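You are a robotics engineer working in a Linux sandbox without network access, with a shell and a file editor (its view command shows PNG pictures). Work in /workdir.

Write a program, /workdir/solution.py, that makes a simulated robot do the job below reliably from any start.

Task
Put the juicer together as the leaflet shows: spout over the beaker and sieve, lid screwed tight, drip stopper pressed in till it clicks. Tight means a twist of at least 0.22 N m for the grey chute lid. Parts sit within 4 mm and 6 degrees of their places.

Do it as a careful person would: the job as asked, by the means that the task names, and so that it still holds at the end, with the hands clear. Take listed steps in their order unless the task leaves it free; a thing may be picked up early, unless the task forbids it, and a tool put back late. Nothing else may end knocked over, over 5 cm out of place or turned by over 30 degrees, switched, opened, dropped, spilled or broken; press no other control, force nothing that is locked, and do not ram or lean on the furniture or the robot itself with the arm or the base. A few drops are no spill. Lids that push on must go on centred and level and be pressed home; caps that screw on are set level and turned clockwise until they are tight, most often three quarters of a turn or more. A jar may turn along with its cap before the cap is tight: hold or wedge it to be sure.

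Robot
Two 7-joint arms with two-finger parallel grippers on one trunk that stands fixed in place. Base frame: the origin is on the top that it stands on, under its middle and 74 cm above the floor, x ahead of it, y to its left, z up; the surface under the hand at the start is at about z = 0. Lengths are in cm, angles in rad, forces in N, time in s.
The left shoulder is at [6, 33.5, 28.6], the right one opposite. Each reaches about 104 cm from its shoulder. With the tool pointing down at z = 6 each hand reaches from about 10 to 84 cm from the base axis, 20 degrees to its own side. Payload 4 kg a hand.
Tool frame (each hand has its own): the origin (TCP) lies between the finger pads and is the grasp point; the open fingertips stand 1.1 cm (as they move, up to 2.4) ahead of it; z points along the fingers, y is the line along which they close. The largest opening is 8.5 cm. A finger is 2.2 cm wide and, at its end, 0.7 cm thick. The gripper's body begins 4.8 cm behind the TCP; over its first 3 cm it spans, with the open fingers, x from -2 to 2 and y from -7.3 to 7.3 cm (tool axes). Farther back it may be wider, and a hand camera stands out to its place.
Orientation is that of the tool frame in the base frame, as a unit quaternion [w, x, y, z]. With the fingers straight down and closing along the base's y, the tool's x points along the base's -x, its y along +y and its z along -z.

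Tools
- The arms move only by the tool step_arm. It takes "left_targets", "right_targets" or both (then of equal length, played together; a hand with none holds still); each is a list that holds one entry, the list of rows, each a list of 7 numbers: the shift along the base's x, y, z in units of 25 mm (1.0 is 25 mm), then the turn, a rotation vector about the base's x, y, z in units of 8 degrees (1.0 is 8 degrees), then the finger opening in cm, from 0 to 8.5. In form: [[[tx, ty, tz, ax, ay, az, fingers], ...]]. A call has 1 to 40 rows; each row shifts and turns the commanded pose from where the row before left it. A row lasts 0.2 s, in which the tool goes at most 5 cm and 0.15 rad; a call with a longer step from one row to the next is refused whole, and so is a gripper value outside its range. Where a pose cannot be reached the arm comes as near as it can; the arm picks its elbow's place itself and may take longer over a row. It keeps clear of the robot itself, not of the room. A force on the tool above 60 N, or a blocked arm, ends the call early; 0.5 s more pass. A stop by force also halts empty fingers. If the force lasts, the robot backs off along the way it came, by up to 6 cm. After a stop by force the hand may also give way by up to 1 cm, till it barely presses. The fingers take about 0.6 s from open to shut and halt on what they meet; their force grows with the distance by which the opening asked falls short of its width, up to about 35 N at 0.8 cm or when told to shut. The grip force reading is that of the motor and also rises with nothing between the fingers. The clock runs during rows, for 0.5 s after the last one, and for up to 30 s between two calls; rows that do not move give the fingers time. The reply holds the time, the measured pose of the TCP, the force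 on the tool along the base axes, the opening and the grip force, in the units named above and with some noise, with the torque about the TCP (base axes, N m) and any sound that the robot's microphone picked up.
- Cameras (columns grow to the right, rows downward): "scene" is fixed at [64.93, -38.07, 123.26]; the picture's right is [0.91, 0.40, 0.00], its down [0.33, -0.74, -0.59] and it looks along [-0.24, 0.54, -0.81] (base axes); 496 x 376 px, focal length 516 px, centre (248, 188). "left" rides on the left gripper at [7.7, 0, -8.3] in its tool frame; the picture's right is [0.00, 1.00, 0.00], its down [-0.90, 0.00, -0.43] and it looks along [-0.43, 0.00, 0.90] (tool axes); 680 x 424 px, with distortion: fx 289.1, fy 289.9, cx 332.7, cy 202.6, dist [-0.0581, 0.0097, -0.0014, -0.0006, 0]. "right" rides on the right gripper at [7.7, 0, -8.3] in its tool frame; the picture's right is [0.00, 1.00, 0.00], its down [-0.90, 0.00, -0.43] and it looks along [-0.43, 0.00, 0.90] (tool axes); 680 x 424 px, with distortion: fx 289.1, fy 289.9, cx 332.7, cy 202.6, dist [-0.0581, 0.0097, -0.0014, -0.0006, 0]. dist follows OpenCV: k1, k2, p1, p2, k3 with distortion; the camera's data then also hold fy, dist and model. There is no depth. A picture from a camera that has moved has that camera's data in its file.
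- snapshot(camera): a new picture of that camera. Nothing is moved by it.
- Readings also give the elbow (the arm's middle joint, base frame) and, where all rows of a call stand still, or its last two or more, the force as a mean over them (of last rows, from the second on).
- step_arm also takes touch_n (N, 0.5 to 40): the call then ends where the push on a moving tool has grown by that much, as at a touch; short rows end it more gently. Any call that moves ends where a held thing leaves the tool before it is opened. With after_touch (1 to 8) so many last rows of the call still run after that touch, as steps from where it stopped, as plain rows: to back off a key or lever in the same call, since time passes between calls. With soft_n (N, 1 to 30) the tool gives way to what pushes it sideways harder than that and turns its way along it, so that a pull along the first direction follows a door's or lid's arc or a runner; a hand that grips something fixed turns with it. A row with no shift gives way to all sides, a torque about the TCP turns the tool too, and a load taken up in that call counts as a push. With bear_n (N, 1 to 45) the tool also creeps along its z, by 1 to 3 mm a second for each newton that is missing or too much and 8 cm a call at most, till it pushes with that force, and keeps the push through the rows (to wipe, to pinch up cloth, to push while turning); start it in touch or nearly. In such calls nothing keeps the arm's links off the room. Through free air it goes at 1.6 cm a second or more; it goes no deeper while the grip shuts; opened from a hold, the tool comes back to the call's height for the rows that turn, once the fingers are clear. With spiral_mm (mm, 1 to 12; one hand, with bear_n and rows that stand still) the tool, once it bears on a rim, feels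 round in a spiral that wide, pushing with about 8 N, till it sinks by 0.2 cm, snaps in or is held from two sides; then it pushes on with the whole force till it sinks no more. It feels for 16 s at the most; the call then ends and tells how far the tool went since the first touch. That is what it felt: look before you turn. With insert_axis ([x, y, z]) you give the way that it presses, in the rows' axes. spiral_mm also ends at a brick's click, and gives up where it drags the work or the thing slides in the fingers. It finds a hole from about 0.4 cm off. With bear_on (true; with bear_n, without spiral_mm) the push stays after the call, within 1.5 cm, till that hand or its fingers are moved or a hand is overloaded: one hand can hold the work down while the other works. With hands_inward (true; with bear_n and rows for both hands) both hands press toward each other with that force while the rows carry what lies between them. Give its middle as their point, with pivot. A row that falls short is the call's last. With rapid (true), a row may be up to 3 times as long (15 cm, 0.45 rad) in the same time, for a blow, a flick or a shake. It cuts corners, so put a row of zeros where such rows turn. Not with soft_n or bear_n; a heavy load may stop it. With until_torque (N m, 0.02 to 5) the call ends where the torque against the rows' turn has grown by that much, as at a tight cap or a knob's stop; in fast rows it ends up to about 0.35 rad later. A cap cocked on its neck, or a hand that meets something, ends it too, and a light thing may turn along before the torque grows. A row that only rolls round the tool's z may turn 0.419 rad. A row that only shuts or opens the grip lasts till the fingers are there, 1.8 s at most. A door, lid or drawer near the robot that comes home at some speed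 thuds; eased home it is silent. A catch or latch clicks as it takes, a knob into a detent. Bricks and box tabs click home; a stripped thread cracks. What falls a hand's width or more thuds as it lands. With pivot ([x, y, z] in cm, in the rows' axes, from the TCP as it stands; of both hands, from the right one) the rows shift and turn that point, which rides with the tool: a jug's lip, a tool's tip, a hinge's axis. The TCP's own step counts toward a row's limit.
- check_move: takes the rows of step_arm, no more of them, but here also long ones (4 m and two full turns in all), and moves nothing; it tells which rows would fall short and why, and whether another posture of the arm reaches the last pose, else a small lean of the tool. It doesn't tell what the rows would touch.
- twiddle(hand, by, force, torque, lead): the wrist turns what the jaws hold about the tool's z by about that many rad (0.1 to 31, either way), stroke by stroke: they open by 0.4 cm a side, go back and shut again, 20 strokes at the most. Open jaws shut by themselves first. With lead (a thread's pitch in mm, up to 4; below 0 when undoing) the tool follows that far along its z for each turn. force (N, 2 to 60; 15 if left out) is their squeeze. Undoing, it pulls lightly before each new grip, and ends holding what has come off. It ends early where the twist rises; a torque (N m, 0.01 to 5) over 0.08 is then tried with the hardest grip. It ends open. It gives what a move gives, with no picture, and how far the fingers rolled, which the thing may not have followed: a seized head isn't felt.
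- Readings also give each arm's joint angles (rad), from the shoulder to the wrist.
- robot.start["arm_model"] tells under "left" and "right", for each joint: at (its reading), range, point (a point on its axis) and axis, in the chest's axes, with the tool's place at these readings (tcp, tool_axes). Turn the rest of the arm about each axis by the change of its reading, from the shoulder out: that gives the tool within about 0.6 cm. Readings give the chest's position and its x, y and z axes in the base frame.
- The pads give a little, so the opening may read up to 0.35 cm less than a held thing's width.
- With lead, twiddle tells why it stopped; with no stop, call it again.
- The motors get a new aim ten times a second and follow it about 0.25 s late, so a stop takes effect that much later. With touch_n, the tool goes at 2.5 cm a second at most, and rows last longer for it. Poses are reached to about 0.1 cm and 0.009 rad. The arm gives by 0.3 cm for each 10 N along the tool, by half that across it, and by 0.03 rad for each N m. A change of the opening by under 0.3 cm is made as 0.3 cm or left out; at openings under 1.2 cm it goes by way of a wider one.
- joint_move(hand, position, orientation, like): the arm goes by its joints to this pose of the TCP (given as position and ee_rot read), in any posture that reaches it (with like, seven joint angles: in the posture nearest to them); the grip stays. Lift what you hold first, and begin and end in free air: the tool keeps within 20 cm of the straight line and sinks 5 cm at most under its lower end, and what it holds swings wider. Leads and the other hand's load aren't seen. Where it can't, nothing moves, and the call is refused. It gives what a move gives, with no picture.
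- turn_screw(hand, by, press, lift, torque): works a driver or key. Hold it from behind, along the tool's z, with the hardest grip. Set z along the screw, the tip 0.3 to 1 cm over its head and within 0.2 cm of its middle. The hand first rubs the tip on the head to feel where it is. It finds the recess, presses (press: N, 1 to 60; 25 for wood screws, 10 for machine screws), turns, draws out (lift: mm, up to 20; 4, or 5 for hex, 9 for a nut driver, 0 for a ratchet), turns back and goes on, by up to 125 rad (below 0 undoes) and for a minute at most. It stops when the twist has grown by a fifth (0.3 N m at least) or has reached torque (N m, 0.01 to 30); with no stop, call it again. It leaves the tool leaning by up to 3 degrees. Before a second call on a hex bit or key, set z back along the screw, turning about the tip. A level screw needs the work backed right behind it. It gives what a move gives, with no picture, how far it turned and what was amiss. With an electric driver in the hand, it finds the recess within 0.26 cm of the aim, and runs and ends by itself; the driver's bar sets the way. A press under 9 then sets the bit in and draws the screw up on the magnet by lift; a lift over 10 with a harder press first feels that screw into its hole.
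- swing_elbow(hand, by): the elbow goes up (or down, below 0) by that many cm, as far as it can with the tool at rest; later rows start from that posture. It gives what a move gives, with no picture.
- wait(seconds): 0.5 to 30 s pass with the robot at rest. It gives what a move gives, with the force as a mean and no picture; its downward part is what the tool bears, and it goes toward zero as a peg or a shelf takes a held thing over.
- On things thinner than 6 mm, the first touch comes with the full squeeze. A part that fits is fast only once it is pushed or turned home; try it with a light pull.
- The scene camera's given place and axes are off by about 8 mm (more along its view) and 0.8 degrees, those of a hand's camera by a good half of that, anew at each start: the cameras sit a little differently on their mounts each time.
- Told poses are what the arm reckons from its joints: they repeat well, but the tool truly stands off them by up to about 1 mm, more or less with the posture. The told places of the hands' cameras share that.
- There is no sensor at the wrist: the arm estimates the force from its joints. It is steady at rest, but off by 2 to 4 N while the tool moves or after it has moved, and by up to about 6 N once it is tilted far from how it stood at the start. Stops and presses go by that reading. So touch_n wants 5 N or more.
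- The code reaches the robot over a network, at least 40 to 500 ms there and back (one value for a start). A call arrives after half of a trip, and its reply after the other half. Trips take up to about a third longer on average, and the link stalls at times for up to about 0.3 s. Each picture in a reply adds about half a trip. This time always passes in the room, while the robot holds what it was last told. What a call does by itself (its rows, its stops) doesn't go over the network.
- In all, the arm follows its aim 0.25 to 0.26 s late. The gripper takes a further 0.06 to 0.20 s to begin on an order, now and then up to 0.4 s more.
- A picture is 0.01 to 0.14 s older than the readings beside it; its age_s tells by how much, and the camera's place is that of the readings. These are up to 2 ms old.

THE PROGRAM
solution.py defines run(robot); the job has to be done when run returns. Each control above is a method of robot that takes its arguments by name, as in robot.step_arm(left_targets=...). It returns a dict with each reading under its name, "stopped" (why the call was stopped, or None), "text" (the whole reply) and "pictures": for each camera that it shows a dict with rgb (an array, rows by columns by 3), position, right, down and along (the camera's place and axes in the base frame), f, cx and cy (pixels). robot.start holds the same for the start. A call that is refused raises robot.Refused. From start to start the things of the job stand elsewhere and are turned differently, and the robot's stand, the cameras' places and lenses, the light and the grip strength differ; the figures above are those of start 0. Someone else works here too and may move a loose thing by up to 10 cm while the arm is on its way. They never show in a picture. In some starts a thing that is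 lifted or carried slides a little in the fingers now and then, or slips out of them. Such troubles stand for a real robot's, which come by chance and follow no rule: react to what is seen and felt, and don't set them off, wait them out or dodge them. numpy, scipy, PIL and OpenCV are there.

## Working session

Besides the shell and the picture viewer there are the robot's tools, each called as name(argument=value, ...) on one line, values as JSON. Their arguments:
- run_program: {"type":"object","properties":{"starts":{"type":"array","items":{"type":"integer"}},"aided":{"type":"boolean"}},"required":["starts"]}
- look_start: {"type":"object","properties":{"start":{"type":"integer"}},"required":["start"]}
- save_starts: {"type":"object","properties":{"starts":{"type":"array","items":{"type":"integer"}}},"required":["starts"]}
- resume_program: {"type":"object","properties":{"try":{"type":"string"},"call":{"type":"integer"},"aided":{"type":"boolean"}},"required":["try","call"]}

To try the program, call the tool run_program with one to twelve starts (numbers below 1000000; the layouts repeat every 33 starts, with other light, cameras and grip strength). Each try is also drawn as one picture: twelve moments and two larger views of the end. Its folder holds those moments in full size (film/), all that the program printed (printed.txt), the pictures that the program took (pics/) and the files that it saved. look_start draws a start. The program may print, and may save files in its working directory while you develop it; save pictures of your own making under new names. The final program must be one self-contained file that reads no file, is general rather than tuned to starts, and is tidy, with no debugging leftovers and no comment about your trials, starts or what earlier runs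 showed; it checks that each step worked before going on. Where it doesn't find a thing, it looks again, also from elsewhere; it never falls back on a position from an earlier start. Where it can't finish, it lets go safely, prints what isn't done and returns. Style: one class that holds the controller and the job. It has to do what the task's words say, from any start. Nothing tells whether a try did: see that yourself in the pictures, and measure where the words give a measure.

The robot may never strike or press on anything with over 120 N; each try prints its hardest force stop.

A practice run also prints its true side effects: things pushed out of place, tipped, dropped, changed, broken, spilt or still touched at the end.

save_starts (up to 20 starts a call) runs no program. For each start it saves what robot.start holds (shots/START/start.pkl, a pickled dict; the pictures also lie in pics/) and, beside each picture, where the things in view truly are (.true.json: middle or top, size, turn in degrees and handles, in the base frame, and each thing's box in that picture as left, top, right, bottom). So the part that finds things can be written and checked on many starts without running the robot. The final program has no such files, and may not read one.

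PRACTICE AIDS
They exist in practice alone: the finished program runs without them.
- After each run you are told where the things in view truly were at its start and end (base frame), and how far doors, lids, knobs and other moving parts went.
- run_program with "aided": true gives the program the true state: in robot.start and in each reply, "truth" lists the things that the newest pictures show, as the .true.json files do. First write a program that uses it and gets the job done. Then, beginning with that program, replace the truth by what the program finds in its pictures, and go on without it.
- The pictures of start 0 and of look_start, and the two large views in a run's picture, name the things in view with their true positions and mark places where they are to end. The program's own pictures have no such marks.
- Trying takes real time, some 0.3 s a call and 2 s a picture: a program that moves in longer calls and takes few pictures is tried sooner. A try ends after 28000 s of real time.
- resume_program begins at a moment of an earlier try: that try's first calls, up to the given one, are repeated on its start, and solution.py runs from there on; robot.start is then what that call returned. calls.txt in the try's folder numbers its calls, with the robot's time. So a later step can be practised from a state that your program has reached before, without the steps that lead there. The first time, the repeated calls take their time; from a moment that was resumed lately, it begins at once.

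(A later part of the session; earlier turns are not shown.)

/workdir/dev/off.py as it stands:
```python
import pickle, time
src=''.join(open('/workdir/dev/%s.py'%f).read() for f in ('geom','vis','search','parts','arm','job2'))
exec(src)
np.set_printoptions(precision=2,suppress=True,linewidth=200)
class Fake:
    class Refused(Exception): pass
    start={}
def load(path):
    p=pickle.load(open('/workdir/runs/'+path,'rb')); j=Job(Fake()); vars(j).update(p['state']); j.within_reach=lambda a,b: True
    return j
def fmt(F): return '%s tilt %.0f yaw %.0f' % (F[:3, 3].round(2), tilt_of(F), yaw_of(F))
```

run_program(starts=[223,224,225,226,227,228,229,230,231,232,233,234])

```text
start 223: the program ran to its end; ended at 491 s after 258 calls; force stops 0; side effects: none; picture: runs/055_start223/film.png
truly, at the start (base frame, cm): orange beaker middle [41.0, 17.5, 5.1], turned 90.0 degrees; black pulp cup middle [41.7, 51.7, 5.1], turned 90.0 degrees; white sieve middle [41.0, 26.5, 2.4], turned 90.0 degrees; grey juicing bowl middle [20.0, 6.6, 3.9], turned 90.0 degrees; red seal middle [41.0, 33.5, 1.6], turned 90.0 degrees; green wiper ring middle [33.0, 70.5, 3.9], turned 90.0 degrees; strainer basket middle [32.5, 0.5, 4.4], turned 90.0 degrees; brown auger middle [32.5, 10.5, 3.8], turned 90.0 degrees; cream hopper middle [33.9, 58.3, 3.0], turned 90.0 degrees; black pusher middle [21.5, 69.5, 5.3], turned 90.0 degrees; yellow pulp gate middle [41.0, 45.3, 2.7], turned 90.0 degrees; grey chute lid middle [20.7, 57.8, 4.9], turned 90.0 degrees; orange drip stopper middle [41.0, 39.5, 2.4], turned 90.0 degrees; juicer base middle [23.5, 35.0, 8.2], turned 90.0 degrees; juicer board middle [29.5, 35.0, 1.1], turned 90.0 degrees
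truly, at the end (base frame, cm): orange beaker middle [23.6, 25.1, 5.7], turned 45.0 degrees; black pulp cup middle [23.7, 44.8, 5.7], turned 105.0 degrees; white sieve middle [23.6, 25.2, 9.6], turned -15.0 degrees; grey juicing bowl middle [23.6, 35.1, 13.9], turned 91.0 degrees; cream hopper middle [23.6, 35.0, 25.0], turned 45.0 degrees; black pusher middle [23.7, 35.1, 24.3], turned 45.0 degrees; yellow pulp gate middle [23.3, 43.3, 14.3], turned 92.0 degrees; grey chute lid middle [23.6, 35.0, 20.1], turned 46.0 degrees; orange drip stopper middle [23.8, 26.4, 14.6], turned 1.0 degrees; juicer base middle [23.6, 35.0, 8.2], turned 90.0 degrees; juicer board middle [29.5, 35.0, 1.1], turned 90.0 degrees; juicer leaflet middle [0.5, 61.5, 13.3], turned 89.0 degrees
base: in place
cup: it is no longer where it was
cup: in place
beaker: in place
sieve: in place
bowl: in place
gate: in place
stopper: in place
seal: in place
wiper: in place
basket: in place
auger: in place
lid: in place
hopper: in place
pusher: in place
The juicer is put together.

start 224: the program ran to its end; ended at 524 s after 244 calls; force stops 0; side effects: none; picture: runs/055_start224/film.png
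truly, at the start (base frame, cm): orange beaker middle [41.0, 17.5, 5.1], turned 90.0 degrees; black pulp cup middle [41.7, 51.7, 5.1], turned 90.0 degrees; white sieve middle [41.0, 26.5, 2.4], turned 90.0 degrees; grey juicing bowl middle [20.0, 6.6, 3.9], turned 90.0 degrees; red seal middle [41.0, 33.5, 1.6], turned 90.0 degrees; green wiper ring middle [33.0, 70.5, 3.9], turned 90.0 degrees; strainer basket middle [32.5, 0.5, 4.4], turned 90.0 degrees; brown auger middle [32.5, 10.5, 3.8], turned 90.0 degrees; cream hopper middle [33.9, 58.3, 3.0], turned 90.0 degrees; black pusher middle [21.5, 69.5, 5.3], turned 90.0 degrees; yellow pulp gate middle [41.0, 45.3, 2.7], turned 90.0 degrees; grey chute lid middle [20.7, 57.8, 4.9], turned 90.0 degrees; orange drip stopper middle [41.0, 39.5, 2.4], turned 90.0 degrees; juicer base middle [23.5, 35.0, 8.2], turned 90.0 degrees; juicer board middle [29.5, 35.0, 1.1], turned 90.0 degrees
truly, at the end (base frame, cm): orange beaker middle [23.6, 25.1, 5.7], turned 46.0 degrees; black pulp cup middle [23.5, 45.0, 5.7], turned 105.0 degrees; white sieve middle [23.6, 25.2, 9.6], turned -15.0 degrees; grey juicing bowl middle [23.5, 35.1, 13.9], turned 91.0 degrees; cream hopper middle [23.6, 35.0, 25.0], turned 46.0 degrees; black pusher middle [23.6, 35.1, 24.3], turned 46.0 degrees; yellow pulp gate middle [23.3, 43.2, 14.3], turned 91.0 degrees; grey chute lid middle [23.5, 35.0, 20.1], turned 48.0 degrees; orange drip stopper middle [23.7, 26.4, 14.6], turned 5.0 degrees; juicer base middle [23.5, 35.0, 8.2], turned 90.0 degrees; juicer board middle [29.5, 35.0, 1.1], turned 90.0 degrees
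base: in place
cup: in place
beaker: in place
sieve: in place
bowl: in place
gate: in place
stopper: in place
seal: in place
wiper: in place
basket: in place
auger: in place
lid: in place
hopper: in place
pusher: in place
The juicer is put together.

start 225: the program ran to its end; ended at 584 s after 262 calls; force stops 0; side effects: none; picture: runs/055_start225/film.png
truly, at the start (base frame, cm): orange beaker middle [41.0, 17.5, 5.1], turned 90.0 degrees; black pulp cup middle [41.7, 51.7, 5.1], turned 90.0 degrees; white sieve middle [41.0, 26.5, 2.4], turned 90.0 degrees; grey juicing bowl middle [20.0, 6.6, 3.9], turned 90.0 degrees; red seal middle [41.0, 33.5, 1.6], turned 90.0 degrees; green wiper ring middle [33.0, 70.5, 3.9], turned 90.0 degrees; strainer basket middle [32.5, 0.5, 4.4], turned 90.0 degrees; brown auger middle [32.5, 10.5, 3.8], turned 90.0 degrees; cream hopper middle [33.9, 58.3, 3.0], turned 90.0 degrees; black pusher middle [21.5, 69.5, 5.3], turned 90.0 degrees; yellow pulp gate middle [41.0, 45.3, 2.7], turned 90.0 degrees; grey chute lid middle [20.7, 57.8, 4.9], turned 90.0 degrees; orange drip stopper middle [41.0, 39.5, 2.4], turned 90.0 degrees; juicer base middle [23.5, 35.0, 8.2], turned 90.0 degrees; juicer board middle [29.5, 35.0, 1.1], turned 90.0 degrees
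truly, at the end (base frame, cm): orange beaker middle [23.5, 25.1, 5.7], turned 45.0 degrees; black pulp cup middle [23.4, 45.1, 5.7], turned 105.0 degrees; white sieve middle [23.5, 25.1, 9.6], turned -15.0 degrees; grey juicing bowl middle [23.5, 35.1, 13.9], turned 90.0 degrees; cream hopper middle [23.6, 35.0, 25.0], turned 59.0 degrees; black pusher middle [23.6, 35.0, 24.3], turned 45.0 degrees; yellow pulp gate middle [23.4, 43.3, 14.3], turned 90.0 degrees; grey chute lid middle [23.5, 35.0, 20.1], turned 46.0 degrees; orange drip stopper middle [23.6, 26.4, 14.6], turned -1.0 degrees; juicer base middle [23.5, 35.0, 8.2], turned 90.0 degrees; juicer board middle [29.5, 35.0, 1.1], turned 90.0 degrees
base: in place
cup: in place
beaker: in place
sieve: in place
bowl: in place
gate: in place
stopper: in place
seal: in place
wiper: in place
basket: in place
auger: in place
lid: in place
hopper: it is no longer where it was
hopper: in place
pusher: in place
The juicer is put together.

start 226: the program ran to its end; ended at 608 s after 268 calls; force stops 0; side effects: none; picture: runs/055_start226/film.png
truly, at the start (base frame, cm): orange beaker middle [41.0, 17.5, 5.1], turned 90.0 degrees; black pulp cup middle [41.7, 51.7, 5.1], turned 90.0 degrees; white sieve middle [41.0, 26.5, 2.4], turned 90.0 degrees; grey juicing bowl middle [20.0, 6.6, 3.9], turned 90.0 degrees; red seal middle [41.0, 33.5, 1.6], turned 90.0 degrees; green wiper ring middle [33.0, 70.5, 3.9], turned 90.0 degrees; strainer basket middle [32.5, 0.5, 4.4], turned 90.0 degrees; brown auger middle [32.5, 10.5, 3.8], turned 90.0 degrees; cream hopper middle [33.9, 58.3, 3.0], turned 90.0 degrees; black pusher middle [21.5, 69.5, 5.3], turned 90.0 degrees; yellow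 pulp gate middle [41.0, 45.3, 2.7], turned 90.0 degrees; grey chute lid middle [20.7, 57.8, 4.9], turned 90.0 degrees; orange drip stopper middle [41.0, 39.5, 2.4], turned 90.0 degrees; juicer base middle [23.5, 35.0, 8.2], turned 90.0 degrees; juicer board middle [29.5, 35.0, 1.1], turned 90.0 degrees
truly, at the end (base frame, cm): orange beaker middle [23.8, 25.1, 5.7], turned 46.0 degrees; black pulp cup middle [23.5, 45.0, 5.7], turned 106.0 degrees; white sieve middle [23.8, 25.1, 9.6], turned -15.0 degrees; grey juicing bowl middle [23.6, 35.1, 13.9], turned 91.0 degrees; cream hopper middle [23.6, 35.0, 25.0], turned 37.0 degrees; black pusher middle [23.7, 35.0, 24.3], turned 23.0 degrees; yellow pulp gate middle [23.5, 43.2, 14.3], turned 91.0 degrees; grey chute lid middle [23.6, 35.0, 20.1], turned 47.0 degrees; orange drip stopper middle [23.7, 26.4, 14.6], turned -17.0 degrees; juicer base middle [23.6, 35.0, 8.2], turned 90.0 degrees; juicer board middle [29.5, 35.0, 1.1], turned 90.0 degrees; juicer leaflet middle [-0.9, 60.7, 13.3], turned 93.0 degrees
base: in place
cup: in place
beaker: in place
sieve: in place
bowl: in place
gate: in place
stopper: in place
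seal: in place
wiper: in place
basket: in place
auger: in place
lid: in place
hopper: in place
pusher: it is no longer where it was
hopper: in place
pusher: in place
The juicer is put together.

start 227: the program ran to its end; ended at 584 s after 251 calls; force stops 0; side effects: none; picture: runs/055_start227/film.png
truly, at the start (base frame, cm): orange beaker middle [41.0, 17.5, 5.1], turned 90.0 degrees; black pulp cup middle [41.7, 51.7, 5.1], turned 90.0 degrees; white sieve middle [41.0, 26.5, 2.4], turned 90.0 degrees; grey juicing bowl middle [20.0, 6.6, 3.9], turned 90.0 degrees; red seal middle [41.0, 33.5, 1.6], turned 90.0 degrees; green wiper ring middle [33.0, 70.5, 3.9], turned 90.0 degrees; strainer basket middle [32.5, 0.5, 4.4], turned 90.0 degrees; brown auger middle [32.5, 10.5, 3.8], turned 90.0 degrees; cream hopper middle [33.9, 58.3, 3.0], turned 90.0 degrees; black pusher middle [21.5, 69.5, 5.3], turned 90.0 degrees; yellow pulp gate middle [41.0, 45.3, 2.7], turned 90.0 degrees; grey chute lid middle [20.7, 57.8, 4.9], turned 90.0 degrees; orange drip stopper middle [41.0, 39.5, 2.4], turned 90.0 degrees; juicer base middle [23.5, 35.0, 8.2], turned 90.0 degrees; juicer board middle [29.5, 35.0, 1.1], turned 90.0 degrees
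truly, at the end (base frame, cm): orange beaker middle [23.6, 25.1, 5.7], turned 47.0 degrees; black pulp cup middle [23.5, 45.0, 5.7], turned 105.0 degrees; white sieve middle [23.6, 25.0, 9.6], turned -15.0 degrees; grey juicing bowl middle [23.6, 35.1, 13.9], turned 91.0 degrees; cream hopper middle [23.6, 34.9, 25.0], turned 44.0 degrees; black pusher middle [23.7, 34.9, 24.3], turned 44.0 degrees; yellow pulp gate middle [23.4, 43.2, 14.3], turned 91.0 degrees; grey chute lid middle [23.6, 35.0, 20.1], turned 46.0 degrees; orange drip stopper middle [23.8, 26.4, 14.6], turned -3.0 degrees; juicer base middle [23.6, 35.0, 8.2], turned 90.0 degrees; juicer board middle [29.5, 35.0, 1.1], turned 90.0 degrees
base: in place
cup: in place
beaker: in place
sieve: in place
bowl: in place
gate: in place
stopper: in place
seal: in place
wiper: in place
basket: in place
auger: in place
lid: in place
hopper: in place
pusher: in place
The juicer is put together.

start 228: the program ran to its end; ended at 547 s after 275 calls; force stops 0; side effects: none; picture: runs/055_start228/film.png
truly, at the start (base frame, cm): orange beaker middle [41.0, 17.5, 5.1], turned 90.0 degrees; black pulp cup middle [41.7, 51.7, 5.1], turned 90.0 degrees; white sieve middle [41.0, 26.5, 2.4], turned 90.0 degrees; grey juicing bowl middle [20.0, 6.6, 3.9], turned 90.0 degrees; red seal middle [41.0, 33.5, 1.6], turned 90.0 degrees; green wiper ring middle [33.0, 70.5, 3.9], turned 90.0 degrees; strainer basket middle [32.5, 0.5, 4.4], turned 90.0 degrees; brown auger middle [32.5, 10.5, 3.8], turned 90.0 degrees; cream hopper middle [33.9, 58.3, 3.0], turned 90.0 degrees; black pusher middle [21.5, 69.5, 5.3], turned 90.0 degrees; yellow pulp gate middle [41.0, 45.3, 2.7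], turned 90.0 degrees; grey chute lid middle [20.7, 57.8, 4.9], turned 90.0 degrees; orange drip stopper middle [41.0, 39.5, 2.4], turned 90.0 degrees; juicer base middle [23.5, 35.0, 8.2], turned 90.0 degrees; juicer board middle [29.5, 35.0, 1.1], turned 90.0 degrees
truly, at the end (base frame, cm): orange beaker middle [23.6, 25.0, 5.7], turned 46.0 degrees; black pulp cup middle [23.6, 45.1, 5.7], turned 105.0 degrees; white sieve middle [23.6, 25.1, 9.6], turned -15.0 degrees; grey juicing bowl middle [23.6, 35.1, 13.9], turned 91.0 degrees; cream hopper middle [23.7, 35.0, 25.0], turned 44.0 degrees; black pusher middle [23.7, 35.1, 24.3], turned 44.0 degrees; yellow pulp gate middle [23.3, 43.3, 14.3], turned 91.0 degrees; grey chute lid middle [23.6, 35.0, 20.1], turned 46.0 degrees; orange drip stopper middle [23.7, 26.4, 14.6], turned -9.0 degrees; juicer base middle [23.5, 35.0, 8.2], turned 90.0 degrees; juicer board middle [29.5, 35.0, 1.1], turned 90.0 degrees
base: in place
cup: in place
beaker: in place
sieve: in place
bowl: in place
gate: in place
stopper: in place
seal: in place
wiper: in place
basket: it slipped out of the fingers
basket: in place
auger: in place
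lid: in place
hopper: in place
pusher: in place
The juicer is put together.

start 229: the program ran to its end; ended at 557 s after 249 calls; force stops 0; side effects: none; picture: runs/055_start229/film.png
truly, at the start (base frame, cm): orange beaker middle [41.0, 17.5, 5.1], turned 90.0 degrees; black pulp cup middle [41.7, 51.7, 5.1], turned 90.0 degrees; white sieve middle [41.0, 26.5, 2.4], turned 90.0 degrees; grey juicing bowl middle [20.0, 6.6, 3.9], turned 90.0 degrees; red seal middle [41.0, 33.5, 1.6], turned 90.0 degrees; green wiper ring middle [33.0, 70.5, 3.9], turned 90.0 degrees; strainer basket middle [32.5, 0.5, 4.4], turned 90.0 degrees; brown auger middle [32.5, 10.5, 3.8], turned 90.0 degrees; cream hopper middle [33.9, 58.3, 3.0], turned 90.0 degrees; black pusher middle [21.5, 69.5, 5.3], turned 90.0 degrees; yellow pulp gate middle [41.0, 45.3, 2.7], turned 90.0 degrees; grey chute lid middle [20.7, 57.8, 4.9], turned 90.0 degrees; orange drip stopper middle [41.0, 39.5, 2.4], turned 90.0 degrees; juicer base middle [23.5, 35.0, 8.2], turned 90.0 degrees; juicer board middle [29.5, 35.0, 1.1], turned 90.0 degrees
truly, at the end (base frame, cm): orange beaker middle [23.5, 25.1, 5.7], turned 45.0 degrees; black pulp cup middle [23.5, 44.8, 5.7], turned 105.0 degrees; white sieve middle [23.6, 25.1, 9.6], turned -15.0 degrees; grey juicing bowl middle [23.6, 35.1, 13.9], turned 91.0 degrees; cream hopper middle [23.6, 35.0, 25.0], turned 44.0 degrees; black pusher middle [23.7, 35.1, 24.3], turned 44.0 degrees; yellow pulp gate middle [23.4, 43.2, 14.3], turned 91.0 degrees; grey chute lid middle [23.6, 35.0, 20.1], turned 45.0 degrees; orange drip stopper middle [23.7, 26.4, 14.6], turned -2.0 degrees; juicer base middle [23.6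, 35.0, 8.2], turned 90.0 degrees; juicer board middle [29.5, 35.0, 1.1], turned 90.0 degrees
base: in place
cup: in place
beaker: in place
sieve: in place
bowl: in place
gate: in place
stopper: in place
seal: in place
wiper: in place
basket: in place
auger: in place
lid: in place
hopper: in place
pusher: in place
The juicer is put together.

start 230: the program ran to its end; ended at 504 s after 257 calls; force stops 0; side effects: none; picture: runs/055_start230/film.png
truly, at the start (base frame, cm): orange beaker middle [41.0, 17.5, 5.1], turned 90.0 degrees; black pulp cup middle [41.7, 51.7, 5.1], turned 90.0 degrees; white sieve middle [41.0, 26.5, 2.4], turned 90.0 degrees; grey juicing bowl middle [20.0, 6.6, 3.9], turned 90.0 degrees; red seal middle [41.0, 33.5, 1.6], turned 90.0 degrees; green wiper ring middle [33.0, 70.5, 3.9], turned 90.0 degrees; strainer basket middle [32.5, 0.5, 4.4], turned 90.0 degrees; brown auger middle [32.5, 10.5, 3.8], turned 90.0 degrees; cream hopper middle [33.9, 58.3, 3.0], turned 90.0 degrees; black pusher middle [21.5, 69.5, 5.3], turned 90.0 degrees; yellow pulp gate middle [41.0, 45.3, 2.7], turned 90.0 degrees; grey chute lid middle [20.7, 57.8, 4.9], turned 90.0 degrees; orange drip stopper middle [41.0, 39.5, 2.4], turned 90.0 degrees; juicer base middle [23.5, 35.0, 8.2], turned 90.0 degrees; juicer board middle [29.5, 35.0, 1.1], turned 90.0 degrees
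truly, at the end (base frame, cm): orange beaker middle [23.6, 25.1, 5.7], turned 46.0 degrees; black pulp cup middle [23.4, 44.8, 5.7], turned 105.0 degrees; white sieve middle [23.6, 25.1, 9.6], turned -15.0 degrees; grey juicing bowl middle [23.5, 35.1, 13.9], turned 92.0 degrees; cream hopper middle [23.6, 35.0, 25.0], turned 45.0 degrees; black pusher middle [23.6, 35.0, 24.3], turned 45.0 degrees; yellow pulp gate middle [23.3, 43.2, 14.3], turned 92.0 degrees; grey chute lid middle [23.5, 35.0, 20.1], turned 47.0 degrees; orange drip stopper middle [23.8, 26.4, 14.6], turned -4.0 degrees; juicer base middle [23.5, 35.0, 8.2], turned 90.0 degrees; juicer board middle [29.5, 35.0, 1.1], turned 90.0 degrees
base: in place
cup: in place
beaker: in place
sieve: in place
bowl: in place
gate: in place
stopper: in place
seal: it is no longer where it was
seal: in place
wiper: in place
basket: in place
auger: in place
lid: in place
hopper: in place
pusher: in place
The juicer is put together.

start 231: the program ran to its end; ended at 452 s after 247 calls; force stops 0; side effects: none; picture: runs/055_start231/film.png
truly, at the start (base frame, cm): orange beaker middle [41.0, 17.5, 5.1], turned 90.0 degrees; black pulp cup middle [41.7, 51.7, 5.1], turned 90.0 degrees; white sieve middle [41.0, 26.5, 2.4], turned 90.0 degrees; grey juicing bowl middle [20.0, 6.6, 3.9], turned 90.0 degrees; red seal middle [41.0, 33.5, 1.6], turned 90.0 degrees; green wiper ring middle [33.0, 70.5, 3.9], turned 90.0 degrees; strainer basket middle [32.5, 0.5, 4.4], turned 90.0 degrees; brown auger middle [32.5, 10.5, 3.8], turned 90.0 degrees; cream hopper middle [33.9, 58.3, 3.0], turned 90.0 degrees; black pusher middle [21.5, 69.5, 5.3], turned 90.0 degrees; yellow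 pulp gate middle [41.0, 45.3, 2.7], turned 90.0 degrees; grey chute lid middle [20.7, 57.8, 4.9], turned 90.0 degrees; orange drip stopper middle [41.0, 39.5, 2.4], turned 90.0 degrees; juicer base middle [23.5, 35.0, 8.2], turned 90.0 degrees; juicer board middle [29.5, 35.0, 1.1], turned 90.0 degrees
truly, at the end (base frame, cm): orange beaker middle [23.6, 25.0, 5.7], turned 46.0 degrees; black pulp cup middle [23.5, 45.0, 5.7], turned 105.0 degrees; white sieve middle [23.6, 25.1, 9.6], turned -15.0 degrees; grey juicing bowl middle [23.6, 35.1, 13.9], turned 91.0 degrees; cream hopper middle [23.7, 35.0, 25.0], turned 45.0 degrees; black pusher middle [23.6, 35.1, 24.3], turned 45.0 degrees; yellow pulp gate middle [23.4, 43.3, 14.3], turned 91.0 degrees; grey chute lid middle [23.6, 35.0, 20.1], turned 46.0 degrees; orange drip stopper middle [23.8, 26.4, 14.6], turned 1.0 degrees; juicer base middle [23.6, 35.0, 8.2], turned 90.0 degrees; juicer board middle [29.5, 35.0, 1.1], turned 90.0 degrees
base: in place
cup: in place
beaker: in place
sieve: in place
bowl: in place
gate: in place
stopper: in place
seal: in place
wiper: in place
basket: in place
auger: in place
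lid: in place
hopper: in place
pusher: in place
The juicer is put together.

start 232: the program ran to its end; ended at 477 s after 260 calls; force stops 0; side effects: none; picture: runs/055_start232/film.png
truly, at the start (base frame, cm): orange beaker middle [41.0, 17.5, 5.1], turned 90.0 degrees; black pulp cup middle [41.7, 51.7, 5.1], turned 90.0 degrees; white sieve middle [41.0, 26.5, 2.4], turned 90.0 degrees; grey juicing bowl middle [20.0, 6.6, 3.9], turned 90.0 degrees; red seal middle [41.0, 33.5, 1.6], turned 90.0 degrees; green wiper ring middle [33.0, 70.5, 3.9], turned 90.0 degrees; strainer basket middle [32.5, 0.5, 4.4], turned 90.0 degrees; brown auger middle [32.5, 10.5, 3.8], turned 90.0 degrees; cream hopper middle [33.9, 58.3, 3.0], turned 90.0 degrees; black pusher middle [21.5, 69.5, 5.3], turned 90.0 degrees; yellow pulp gate middle [41.0, 45.3, 2.7], turned 90.0 degrees; grey chute lid middle [20.7, 57.8, 4.9], turned 90.0 degrees; orange drip stopper middle [41.0, 39.5, 2.4], turned 90.0 degrees; juicer base middle [23.5, 35.0, 8.2], turned 90.0 degrees; juicer board middle [29.5, 35.0, 1.1], turned 90.0 degrees
truly, at the end (base frame, cm): orange beaker middle [23.5, 25.1, 5.7], turned 45.0 degrees; black pulp cup middle [23.5, 44.9, 5.7], turned 104.0 degrees; white sieve middle [23.5, 25.1, 9.6], turned -15.0 degrees; grey juicing bowl middle [23.5, 35.1, 13.9], turned 91.0 degrees; cream hopper middle [23.5, 34.9, 25.0], turned 44.0 degrees; black pusher middle [23.6, 34.9, 24.3], turned 44.0 degrees; yellow pulp gate middle [23.3, 43.3, 14.3], turned 91.0 degrees; grey chute lid middle [23.5, 35.0, 20.1], turned 46.0 degrees; orange drip stopper middle [23.7, 26.4, 14.6], turned 1.0 degrees; juicer base middle [23.5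, 35.0, 8.2], turned 90.0 degrees; juicer board middle [29.5, 35.0, 1.1], turned 90.0 degrees
base: in place
cup: it is no longer where it was
cup: in place
beaker: in place
sieve: in place
bowl: in place
gate: in place
stopper: in place
seal: in place
wiper: in place
basket: in place
auger: in place
lid: in place
hopper: in place
pusher: in place
The juicer is put together.

start 233: the program ran to its end; ended at 488 s after 253 calls; force stops 0; side effects: none; picture: runs/055_start233/film.png
truly, at the start (base frame, cm): orange beaker middle [41.0, 17.5, 5.1], turned 90.0 degrees; black pulp cup middle [41.7, 51.7, 5.1], turned 90.0 degrees; white sieve middle [41.0, 26.5, 2.4], turned 90.0 degrees; grey juicing bowl middle [20.0, 6.6, 3.9], turned 90.0 degrees; red seal middle [41.0, 33.5, 1.6], turned 90.0 degrees; green wiper ring middle [33.0, 70.5, 3.9], turned 90.0 degrees; strainer basket middle [32.5, 0.5, 4.4], turned 90.0 degrees; brown auger middle [32.5, 10.5, 3.8], turned 90.0 degrees; cream hopper middle [33.9, 58.3, 3.0], turned 90.0 degrees; black pusher middle [21.5, 69.5, 5.3], turned 90.0 degrees; yellow pulp gate middle [41.0, 45.3, 2.7], turned 90.0 degrees; grey chute lid middle [20.7, 57.8, 4.9], turned 90.0 degrees; orange drip stopper middle [41.0, 39.5, 2.4], turned 90.0 degrees; juicer leaflet middle [-3.7, 62.0, 13.3], turned 101.0 degrees; juicer base middle [23.5, 35.0, 8.2], turned 90.0 degrees; juicer board middle [29.5, 35.0, 1.1], turned 90.0 degrees
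truly, at the end (base frame, cm): orange beaker middle [23.5, 25.0, 5.7], turned 46.0 degrees; black pulp cup middle [23.5, 45.0, 5.7], turned 105.0 degrees; white sieve middle [23.6, 25.1, 9.6], turned -15.0 degrees; grey juicing bowl middle [23.5, 35.1, 13.9], turned 91.0 degrees; cream hopper middle [23.6, 35.0, 25.0], turned 44.0 degrees; black pusher middle [23.6, 35.0, 24.3], turned 45.0 degrees; yellow pulp gate middle [23.3, 43.2, 14.3], turned 91.0 degrees; grey chute lid middle [23.5, 35.0, 20.1], turned 47.0 degrees; orange drip stopper middle [23.7, 26.4, 14.6], turned -10.0 degrees; juicer base middle [23.5, 35.0, 8.2], turned 90.0 degrees; juicer board middle [29.5, 35.0, 1.1], turned 90.0 degrees
base: in place
cup: in place
beaker: in place
sieve: in place
bowl: in place
gate: in place
stopper: in place
seal: in place
wiper: in place
basket: in place
auger: in place
lid: in place
hopper: in place
pusher: in place
The juicer is put together.

start 234: the program ran to its end; ended at 493 s after 258 calls; force stops 0; side effects: none; picture: runs/055_start234/film.png
truly, at the start (base frame, cm): orange beaker middle [41.0, 17.5, 5.1], turned 90.0 degrees; black pulp cup middle [41.7, 51.7, 5.1], turned 90.0 degrees; white sieve middle [41.0, 26.5, 2.4], turned 90.0 degrees; grey juicing bowl middle [20.0, 6.6, 3.9], turned 90.0 degrees; red seal middle [41.0, 33.5, 1.6], turned 90.0 degrees; green wiper ring middle [33.0, 70.5, 3.9], turned 90.0 degrees; strainer basket middle [32.5, 0.5, 4.4], turned 90.0 degrees; brown auger middle [32.5, 10.5, 3.8], turned 90.0 degrees; cream hopper middle [33.9, 58.3, 3.0], turned 90.0 degrees; black pusher middle [21.5, 69.5, 5.3], turned 90.0 degrees; yellow pulp gate middle [41.0, 45.3, 2.7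], turned 90.0 degrees; grey chute lid middle [20.7, 57.8, 4.9], turned 90.0 degrees; orange drip stopper middle [41.0, 39.5, 2.4], turned 90.0 degrees; juicer base middle [23.5, 35.0, 8.2], turned 90.0 degrees; juicer board middle [29.5, 35.0, 1.1], turned 90.0 degrees
truly, at the end (base frame, cm): orange beaker middle [23.5, 25.1, 5.7], turned 46.0 degrees; black pulp cup middle [23.5, 45.0, 5.7], turned 105.0 degrees; white sieve middle [23.6, 25.1, 9.6], turned -15.0 degrees; grey juicing bowl middle [23.6, 35.1, 13.9], turned 91.0 degrees; cream hopper middle [23.6, 35.2, 25.0], turned 45.0 degrees; black pusher middle [23.7, 35.1, 24.3], turned 44.0 degrees; yellow pulp gate middle [23.3, 43.2, 14.3], turned 91.0 degrees; grey chute lid middle [23.6, 35.0, 20.1], turned 47.0 degrees; orange drip stopper middle [23.7, 26.4, 14.6], turned -6.0 degrees; juicer base middle [23.6, 35.0, 8.2], turned 90.0 degrees; juicer board middle [29.5, 35.0, 1.1], turned 90.0 degrees
base: in place
cup: in place
beaker: in place
sieve: in place
bowl: in place
gate: in place
stopper: in place
seal: it is no longer where it was
seal: in place
wiper: in place
basket: in place
auger: in place
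lid: in place
hopper: in place
pusher: in place
The juicer is put together.
```

```bash
cd /workdir && cat dev/endcheck.py && cat dev/endsheet2.py && python3 dev/endcheck.py 055 && sed 's/050/055/g' dev/endsheet2.py > /tmp/es.py && python3 /tmp/es.py; ls runs/055_start228; ls -la pics/end055.png pics/last055.png
```

```text
import json,glob,sys,re
exec(open('/workdir/dev/off.py').read())
def load_pic(f):
    d=json.load(open(f[:-4]+'.json')); im=cv2.imread(f)
    cam=pose(d['position'],np.array([d[k] for k in('right','down','along')]).T)
    v=Record(focal=np.array([d['f'],d.get('fy',d['f'])]),centre=np.array([d['cx'],d['cy']]),dist=d.get('dist',np.zeros(5)))
    return im,cam,v
def crop(f,point,half,size=300):
    im,cam,v=load_pic(f); l=apply(inverse(cam),point); m=project(v,l); k=size/(2*half*289/l[2])
    return cv2.warpAffine(im,np.array([[k,0,size/2-k*m[0]],[0,k,size/2-k*m[1]]]),(size,size),flags=cv2.INTER_CUBIC)
rows=[]
for r in sorted(glob.glob('/workdir/runs/%s*'%sys.argv[1])):
    F=sorted(glob.glob(r+'/pics/*_left.png')); F=[f for f in F if not f.endswith('000_left.png')]
    # group consecutive pictures taken over the juicer
    groups=[]; prev=False
    for f in F:
        _,cam,_=load_pic(f); tcp=apply(cam,(0,0,0))
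        l=apply(inverse(cam),(23.5,35,15)); over=np.linalg.norm((tcp-(23.5,35,0))[:2])<9.6 and tcp[2]>22 and abs(l[0])<3
        if over and not prev: groups.append([])
        if over: groups[-1].append(f)
        prev=over
    print(r[-3:],[len(g) for g in groups],[g[-1][-12:-9] for g in groups])
    rows.append((r[-3:],groups))
pickle.dump(rows,open('/tmp/groups.pkl','wb'))
import sys
src=open('/workdir/dev/endcheck.py').read().split('rows=[]')[0]; exec(src)
rows=pickle.load(open('/tmp/groups.pkl','rb'))
T=[]
for n,g in rows:
    t=[crop(g[1][-1],(23.5,35,13.5),6.5,250),crop(g[2][-1],(23.5,35,17),7,250),crop(g[-1][-1],(23.5,35,23),10,250)]
    cv2.putText(t[0],n,(3,16),0,.6,(0,255,255),2); T.append(np.hstack(t))
h=len(T)//2
cv2.imwrite('/workdir/pics/end050.png',np.hstack([np.vstack(T[:h]),np.vstack(T[h:])]))
T=[]
for r in sorted(glob.glob('/workdir/runs/050*')):
    im=cv2.imread(sorted(glob.glob(r+'/film/11_*'))[0]); H,W=im.shape[:2]
    im=cv2.resize(im[:int(H*.8),int(W*.2):int(W*.75)],(280,310),interpolation=cv2.INTER_CUBIC); cv2.putText(im,r[-3:],(3,16),0,.6,(0,255,255),2); T.append(im)
cv2.imwrite('/workdir/pics/last050.png',np.vstack([np.hstack(T[:6]),np.hstack(T[6:])]))
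223 [1, 5, 3, 4, 3] ['025', '187', '236', '258', '290']
224 [1, 5, 3, 4, 3] ['022', '175', '224', '246', '278']
225 [1, 5, 4, 4, 3] ['026', '179', '230', '253', '298']
226 [1, 5, 3, 4, 3] ['027', '180', '229', '251', '302']
227 [1, 5, 3, 4, 3] ['027', '181', '231', '253', '285']
228 [1, 5, 3, 4, 3] ['022', '183', '256', '278', '310']
229 [1, 5, 3, 4, 3] ['022', '178', '228', '252', '284']
230 [1, 5, 3, 4, 3] ['022', '187', '236', '258', '290']
231 [1, 5, 3, 4, 3] ['022', '175', '224', '246', '278']
232 [1, 5, 3, 4, 3] ['027', '190', '238', '261', '293']
233 [1, 5, 3, 4, 3] ['026', '178', '230', '252', '284']
234 [1, 5, 3, 4, 3] ['022', '187', '236', '258', '290']
calls.txt
film
film.png
pics
printed.txt
solution.py
-rw-r--r-- 1 agent agent 3480679 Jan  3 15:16 pics/end055.png
-rw-r--r-- 1 agent agent 1559795 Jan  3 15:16 pics/last055.png
```

View /workdir/runs/055_start228/film.png

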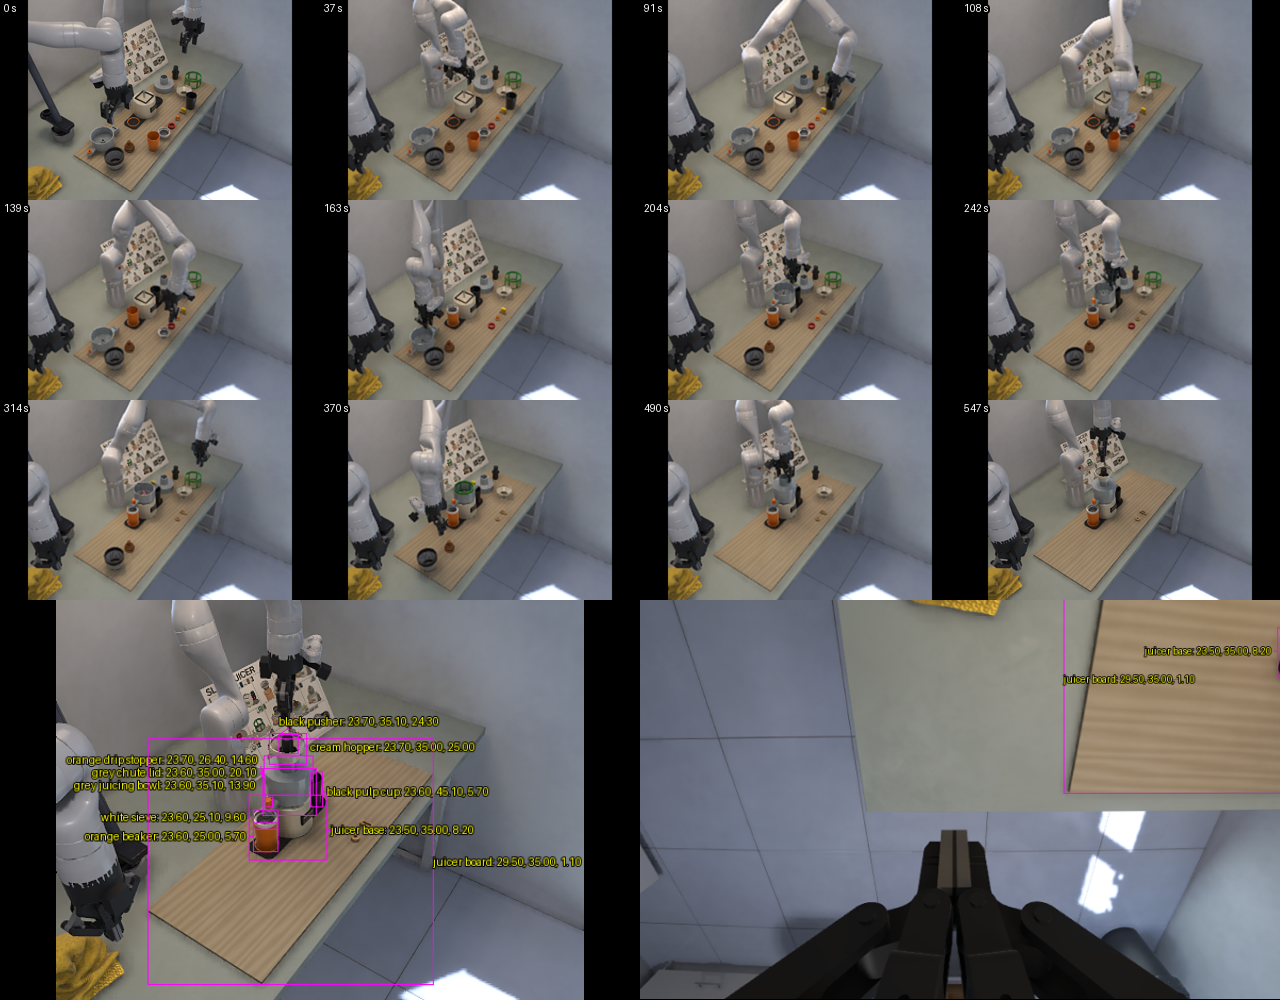

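View /workdir/pics/end055.png

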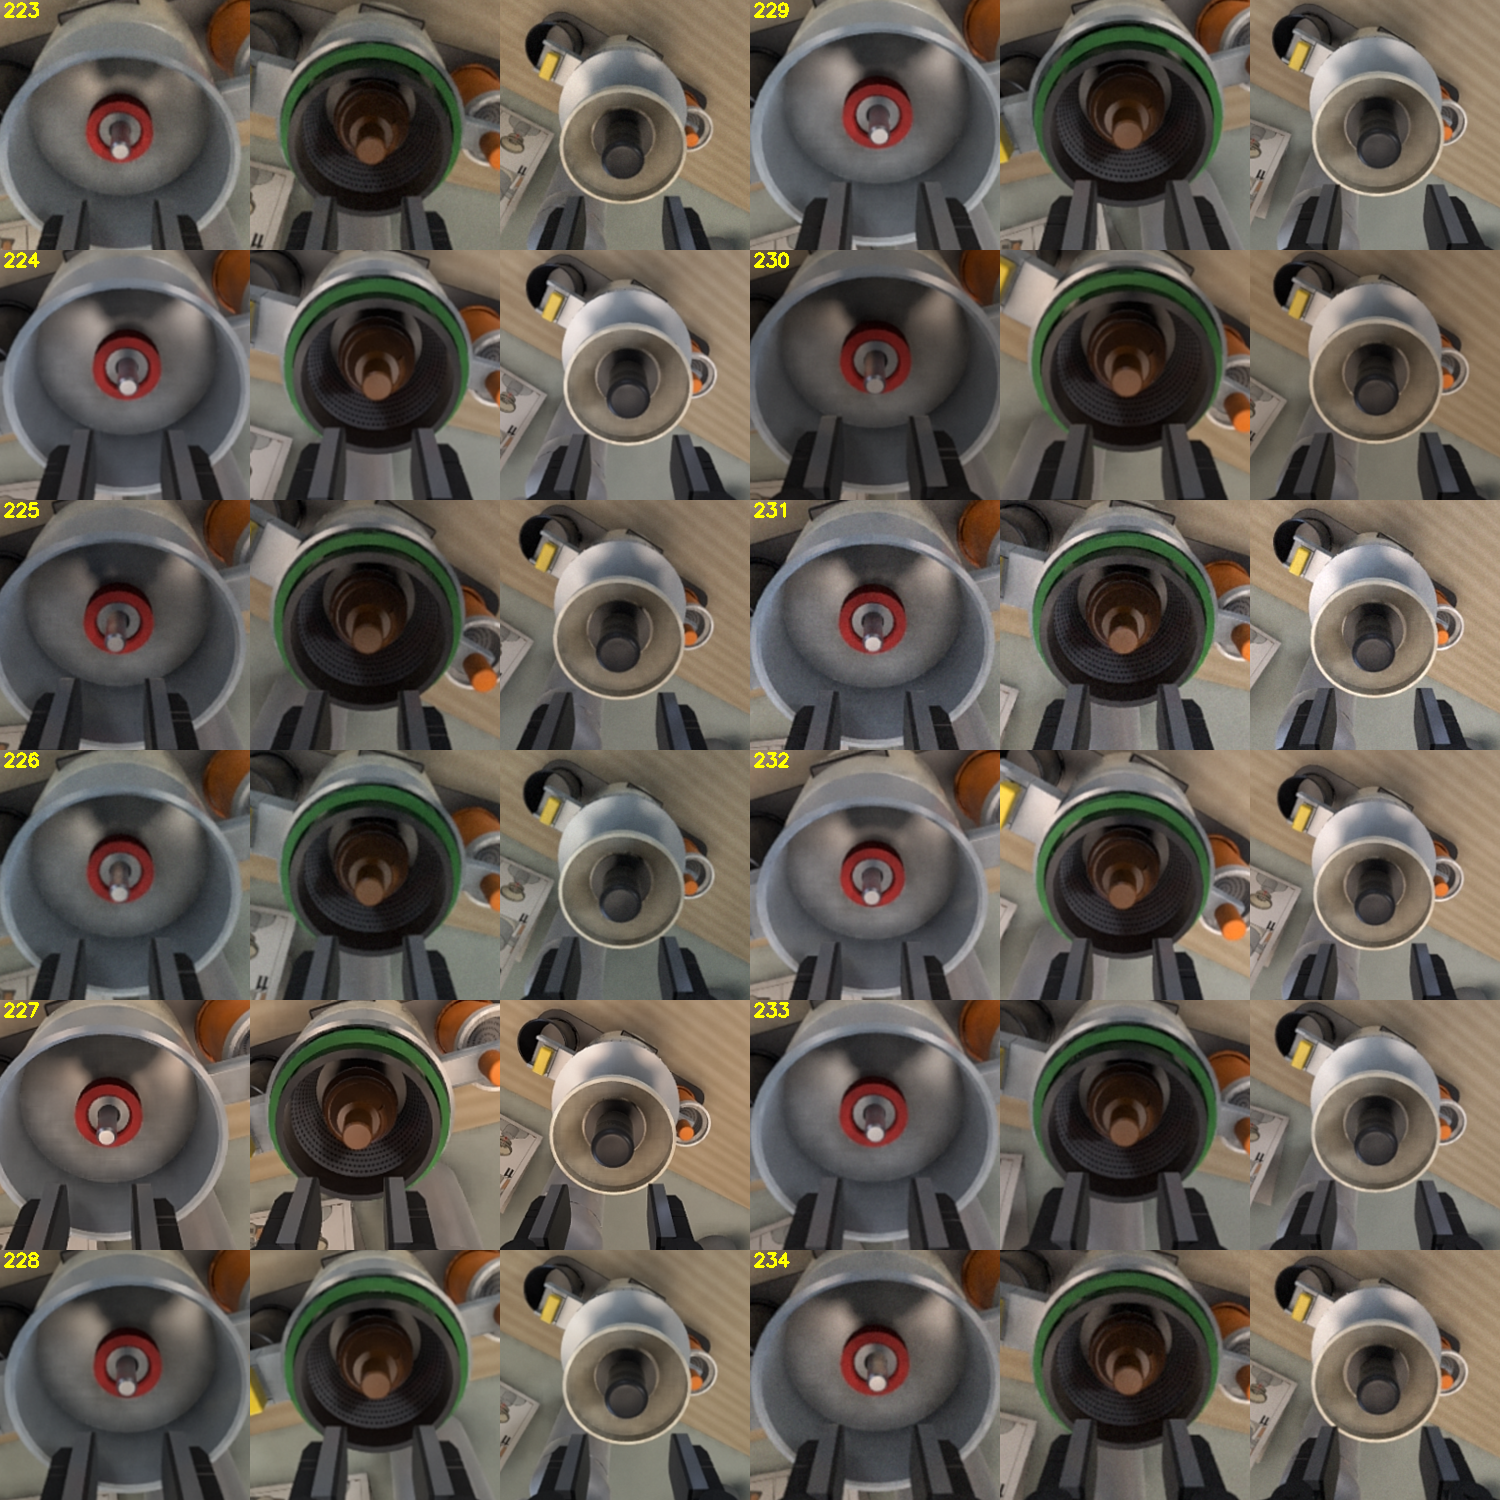

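View /workdir/pics/last055.png

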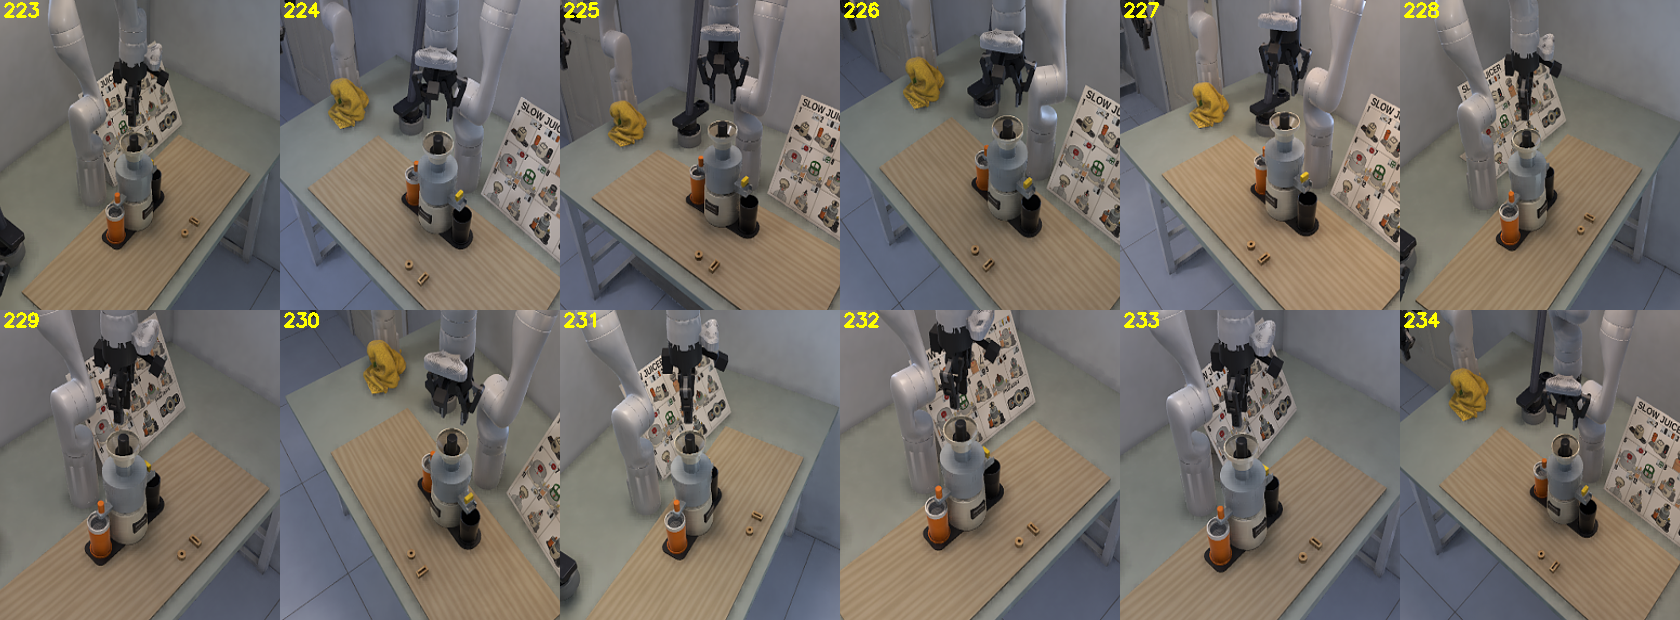

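```bash
cd /workdir && sed -n 175,225p runs/055_start228/calls.txt | cut -c1-220; cat dev/seq.py; for r in runs/055*; do echo $r; grep -i twiddle $r/calls.txt | cut -c1-260; done
```

```text
175 341.4 s snapshot
176 343.3 s step_arm
177 345.0 s step_arm
178 345.2 s snapshot
179 346.8 s step_arm
180 348.0 s step_arm
181 349.7 s step_arm
182 354.7 s step_arm
183 354.9 s snapshot
184 358.6 s step_arm
185 358.8 s snapshot
186 362.5 s step_arm
187 362.7 s snapshot
188 370.3 s step_arm
189 370.5 s snapshot
190 374.2 s step_arm
191 374.4 s snapshot
192 378.0 s step_arm
193 378.2 s snapshot
194 387.0 s step_arm
195 387.2 s snapshot
196 388.8 s step_arm
197 389.0 s snapshot
198 390.9 s step_arm
199 392.1 s step_arm
200 392.4 s snapshot
201 393.8 s step_arm
202 398.2 s step_arm
203 398.4 s snapshot
204 405.1 s step_arm
205 405.2 s snapshot
206 406.9 s step_arm
207 408.4 s step_arm
208 408.5 s snapshot
209 412.2 s step_arm
210 412.4 s snapshot
211 414.0 s step_arm
212 414.2 s snapshot
213 416.2 s step_arm
214 417.5 s step_arm
215 417.7 s snapshot
216 419.5 s step_arm
217 423.3 s step_arm
218 423.4 s snapshot
219 427.3 s step_arm
220 427.5 s snapshot
221 429.5 s step_arm
222 431.0 s step_arm
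223 431.2 s snapshot
224 435.2 s step_arm
225 435.4 s snapshot
import sys,glob,json,cv2,numpy as np
r,a,b=sys.argv[1],int(sys.argv[2]),int(sys.argv[3]); cols=int(sys.argv[4]) if len(sys.argv)>4 else 6
T=[]
for f in sorted(glob.glob('/workdir/runs/%s/pics/*_left.png'%r)):
    n=int(f.split('/')[-1][:3])
    if a<=n<=b:
        d=json.load(open(f[:-4]+'.json')); im=cv2.resize(cv2.imread(f)[40:400,130:550],(280,240),interpolation=cv2.INTER_AREA)
        cv2.putText(im,'%d %s'%(n,np.round(d['position']).astype(int)),(3,14),0,.5,(0,255,255),1); T.append(im)
print(len(T))
while len(T)%cols: T.append(T[0]*0)
cv2.imwrite('/workdir/pics/a.png',np.vstack([np.hstack(T[i:i+cols]) for i in range(0,len(T),cols)]))
runs/055_start223
223 437.7 s twiddle
runs/055_start224
209 461.5 s twiddle
runs/055_start225
215 489.8 s twiddle
runs/055_start226
215 499.9 s twiddle
runs/055_start227
216 515.8 s twiddle
runs/055_start228
240 490.1 s twiddle
runs/055_start229
214 496.1 s twiddle
runs/055_start230
222 448.1 s twiddle
runs/055_start231
212 400.8 s twiddle
runs/055_start232
225 425.5 s twiddle
runs/055_start233
218 433.4 s twiddle
runs/055_start234
223 440.3 s twiddle
```

```bash
cd /workdir && python3 dev/seq.py 055_start228 196 246 6; for r in runs/055*; do echo -n "$r: "; cat $r/printed.txt | grep -v "in place" | tr '\n' ';'; echo; done; cmp solution.py runs/055_start228/solution.py && echo same; grep -n "open(\|truth\|pickle\|Dev\|SCRIPT" solution.py
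```

```text
19
runs/055_start223: cup: it is no longer where it was;The juicer is put together.;
runs/055_start224: The juicer is put together.;
runs/055_start225: hopper: it is no longer where it was;The juicer is put together.;
runs/055_start226: pusher: it is no longer where it was;The juicer is put together.;
runs/055_start227: The juicer is put together.;
runs/055_start228: basket: it slipped out of the fingers;The juicer is put together.;
runs/055_start229: The juicer is put together.;
runs/055_start230: seal: it is no longer where it was;The juicer is put together.;
runs/055_start231: The juicer is put together.;
runs/055_start232: cup: it is no longer where it was;The juicer is put together.;
runs/055_start233: The juicer is put together.;
runs/055_start234: seal: it is no longer where it was;The juicer is put together.;
same
```

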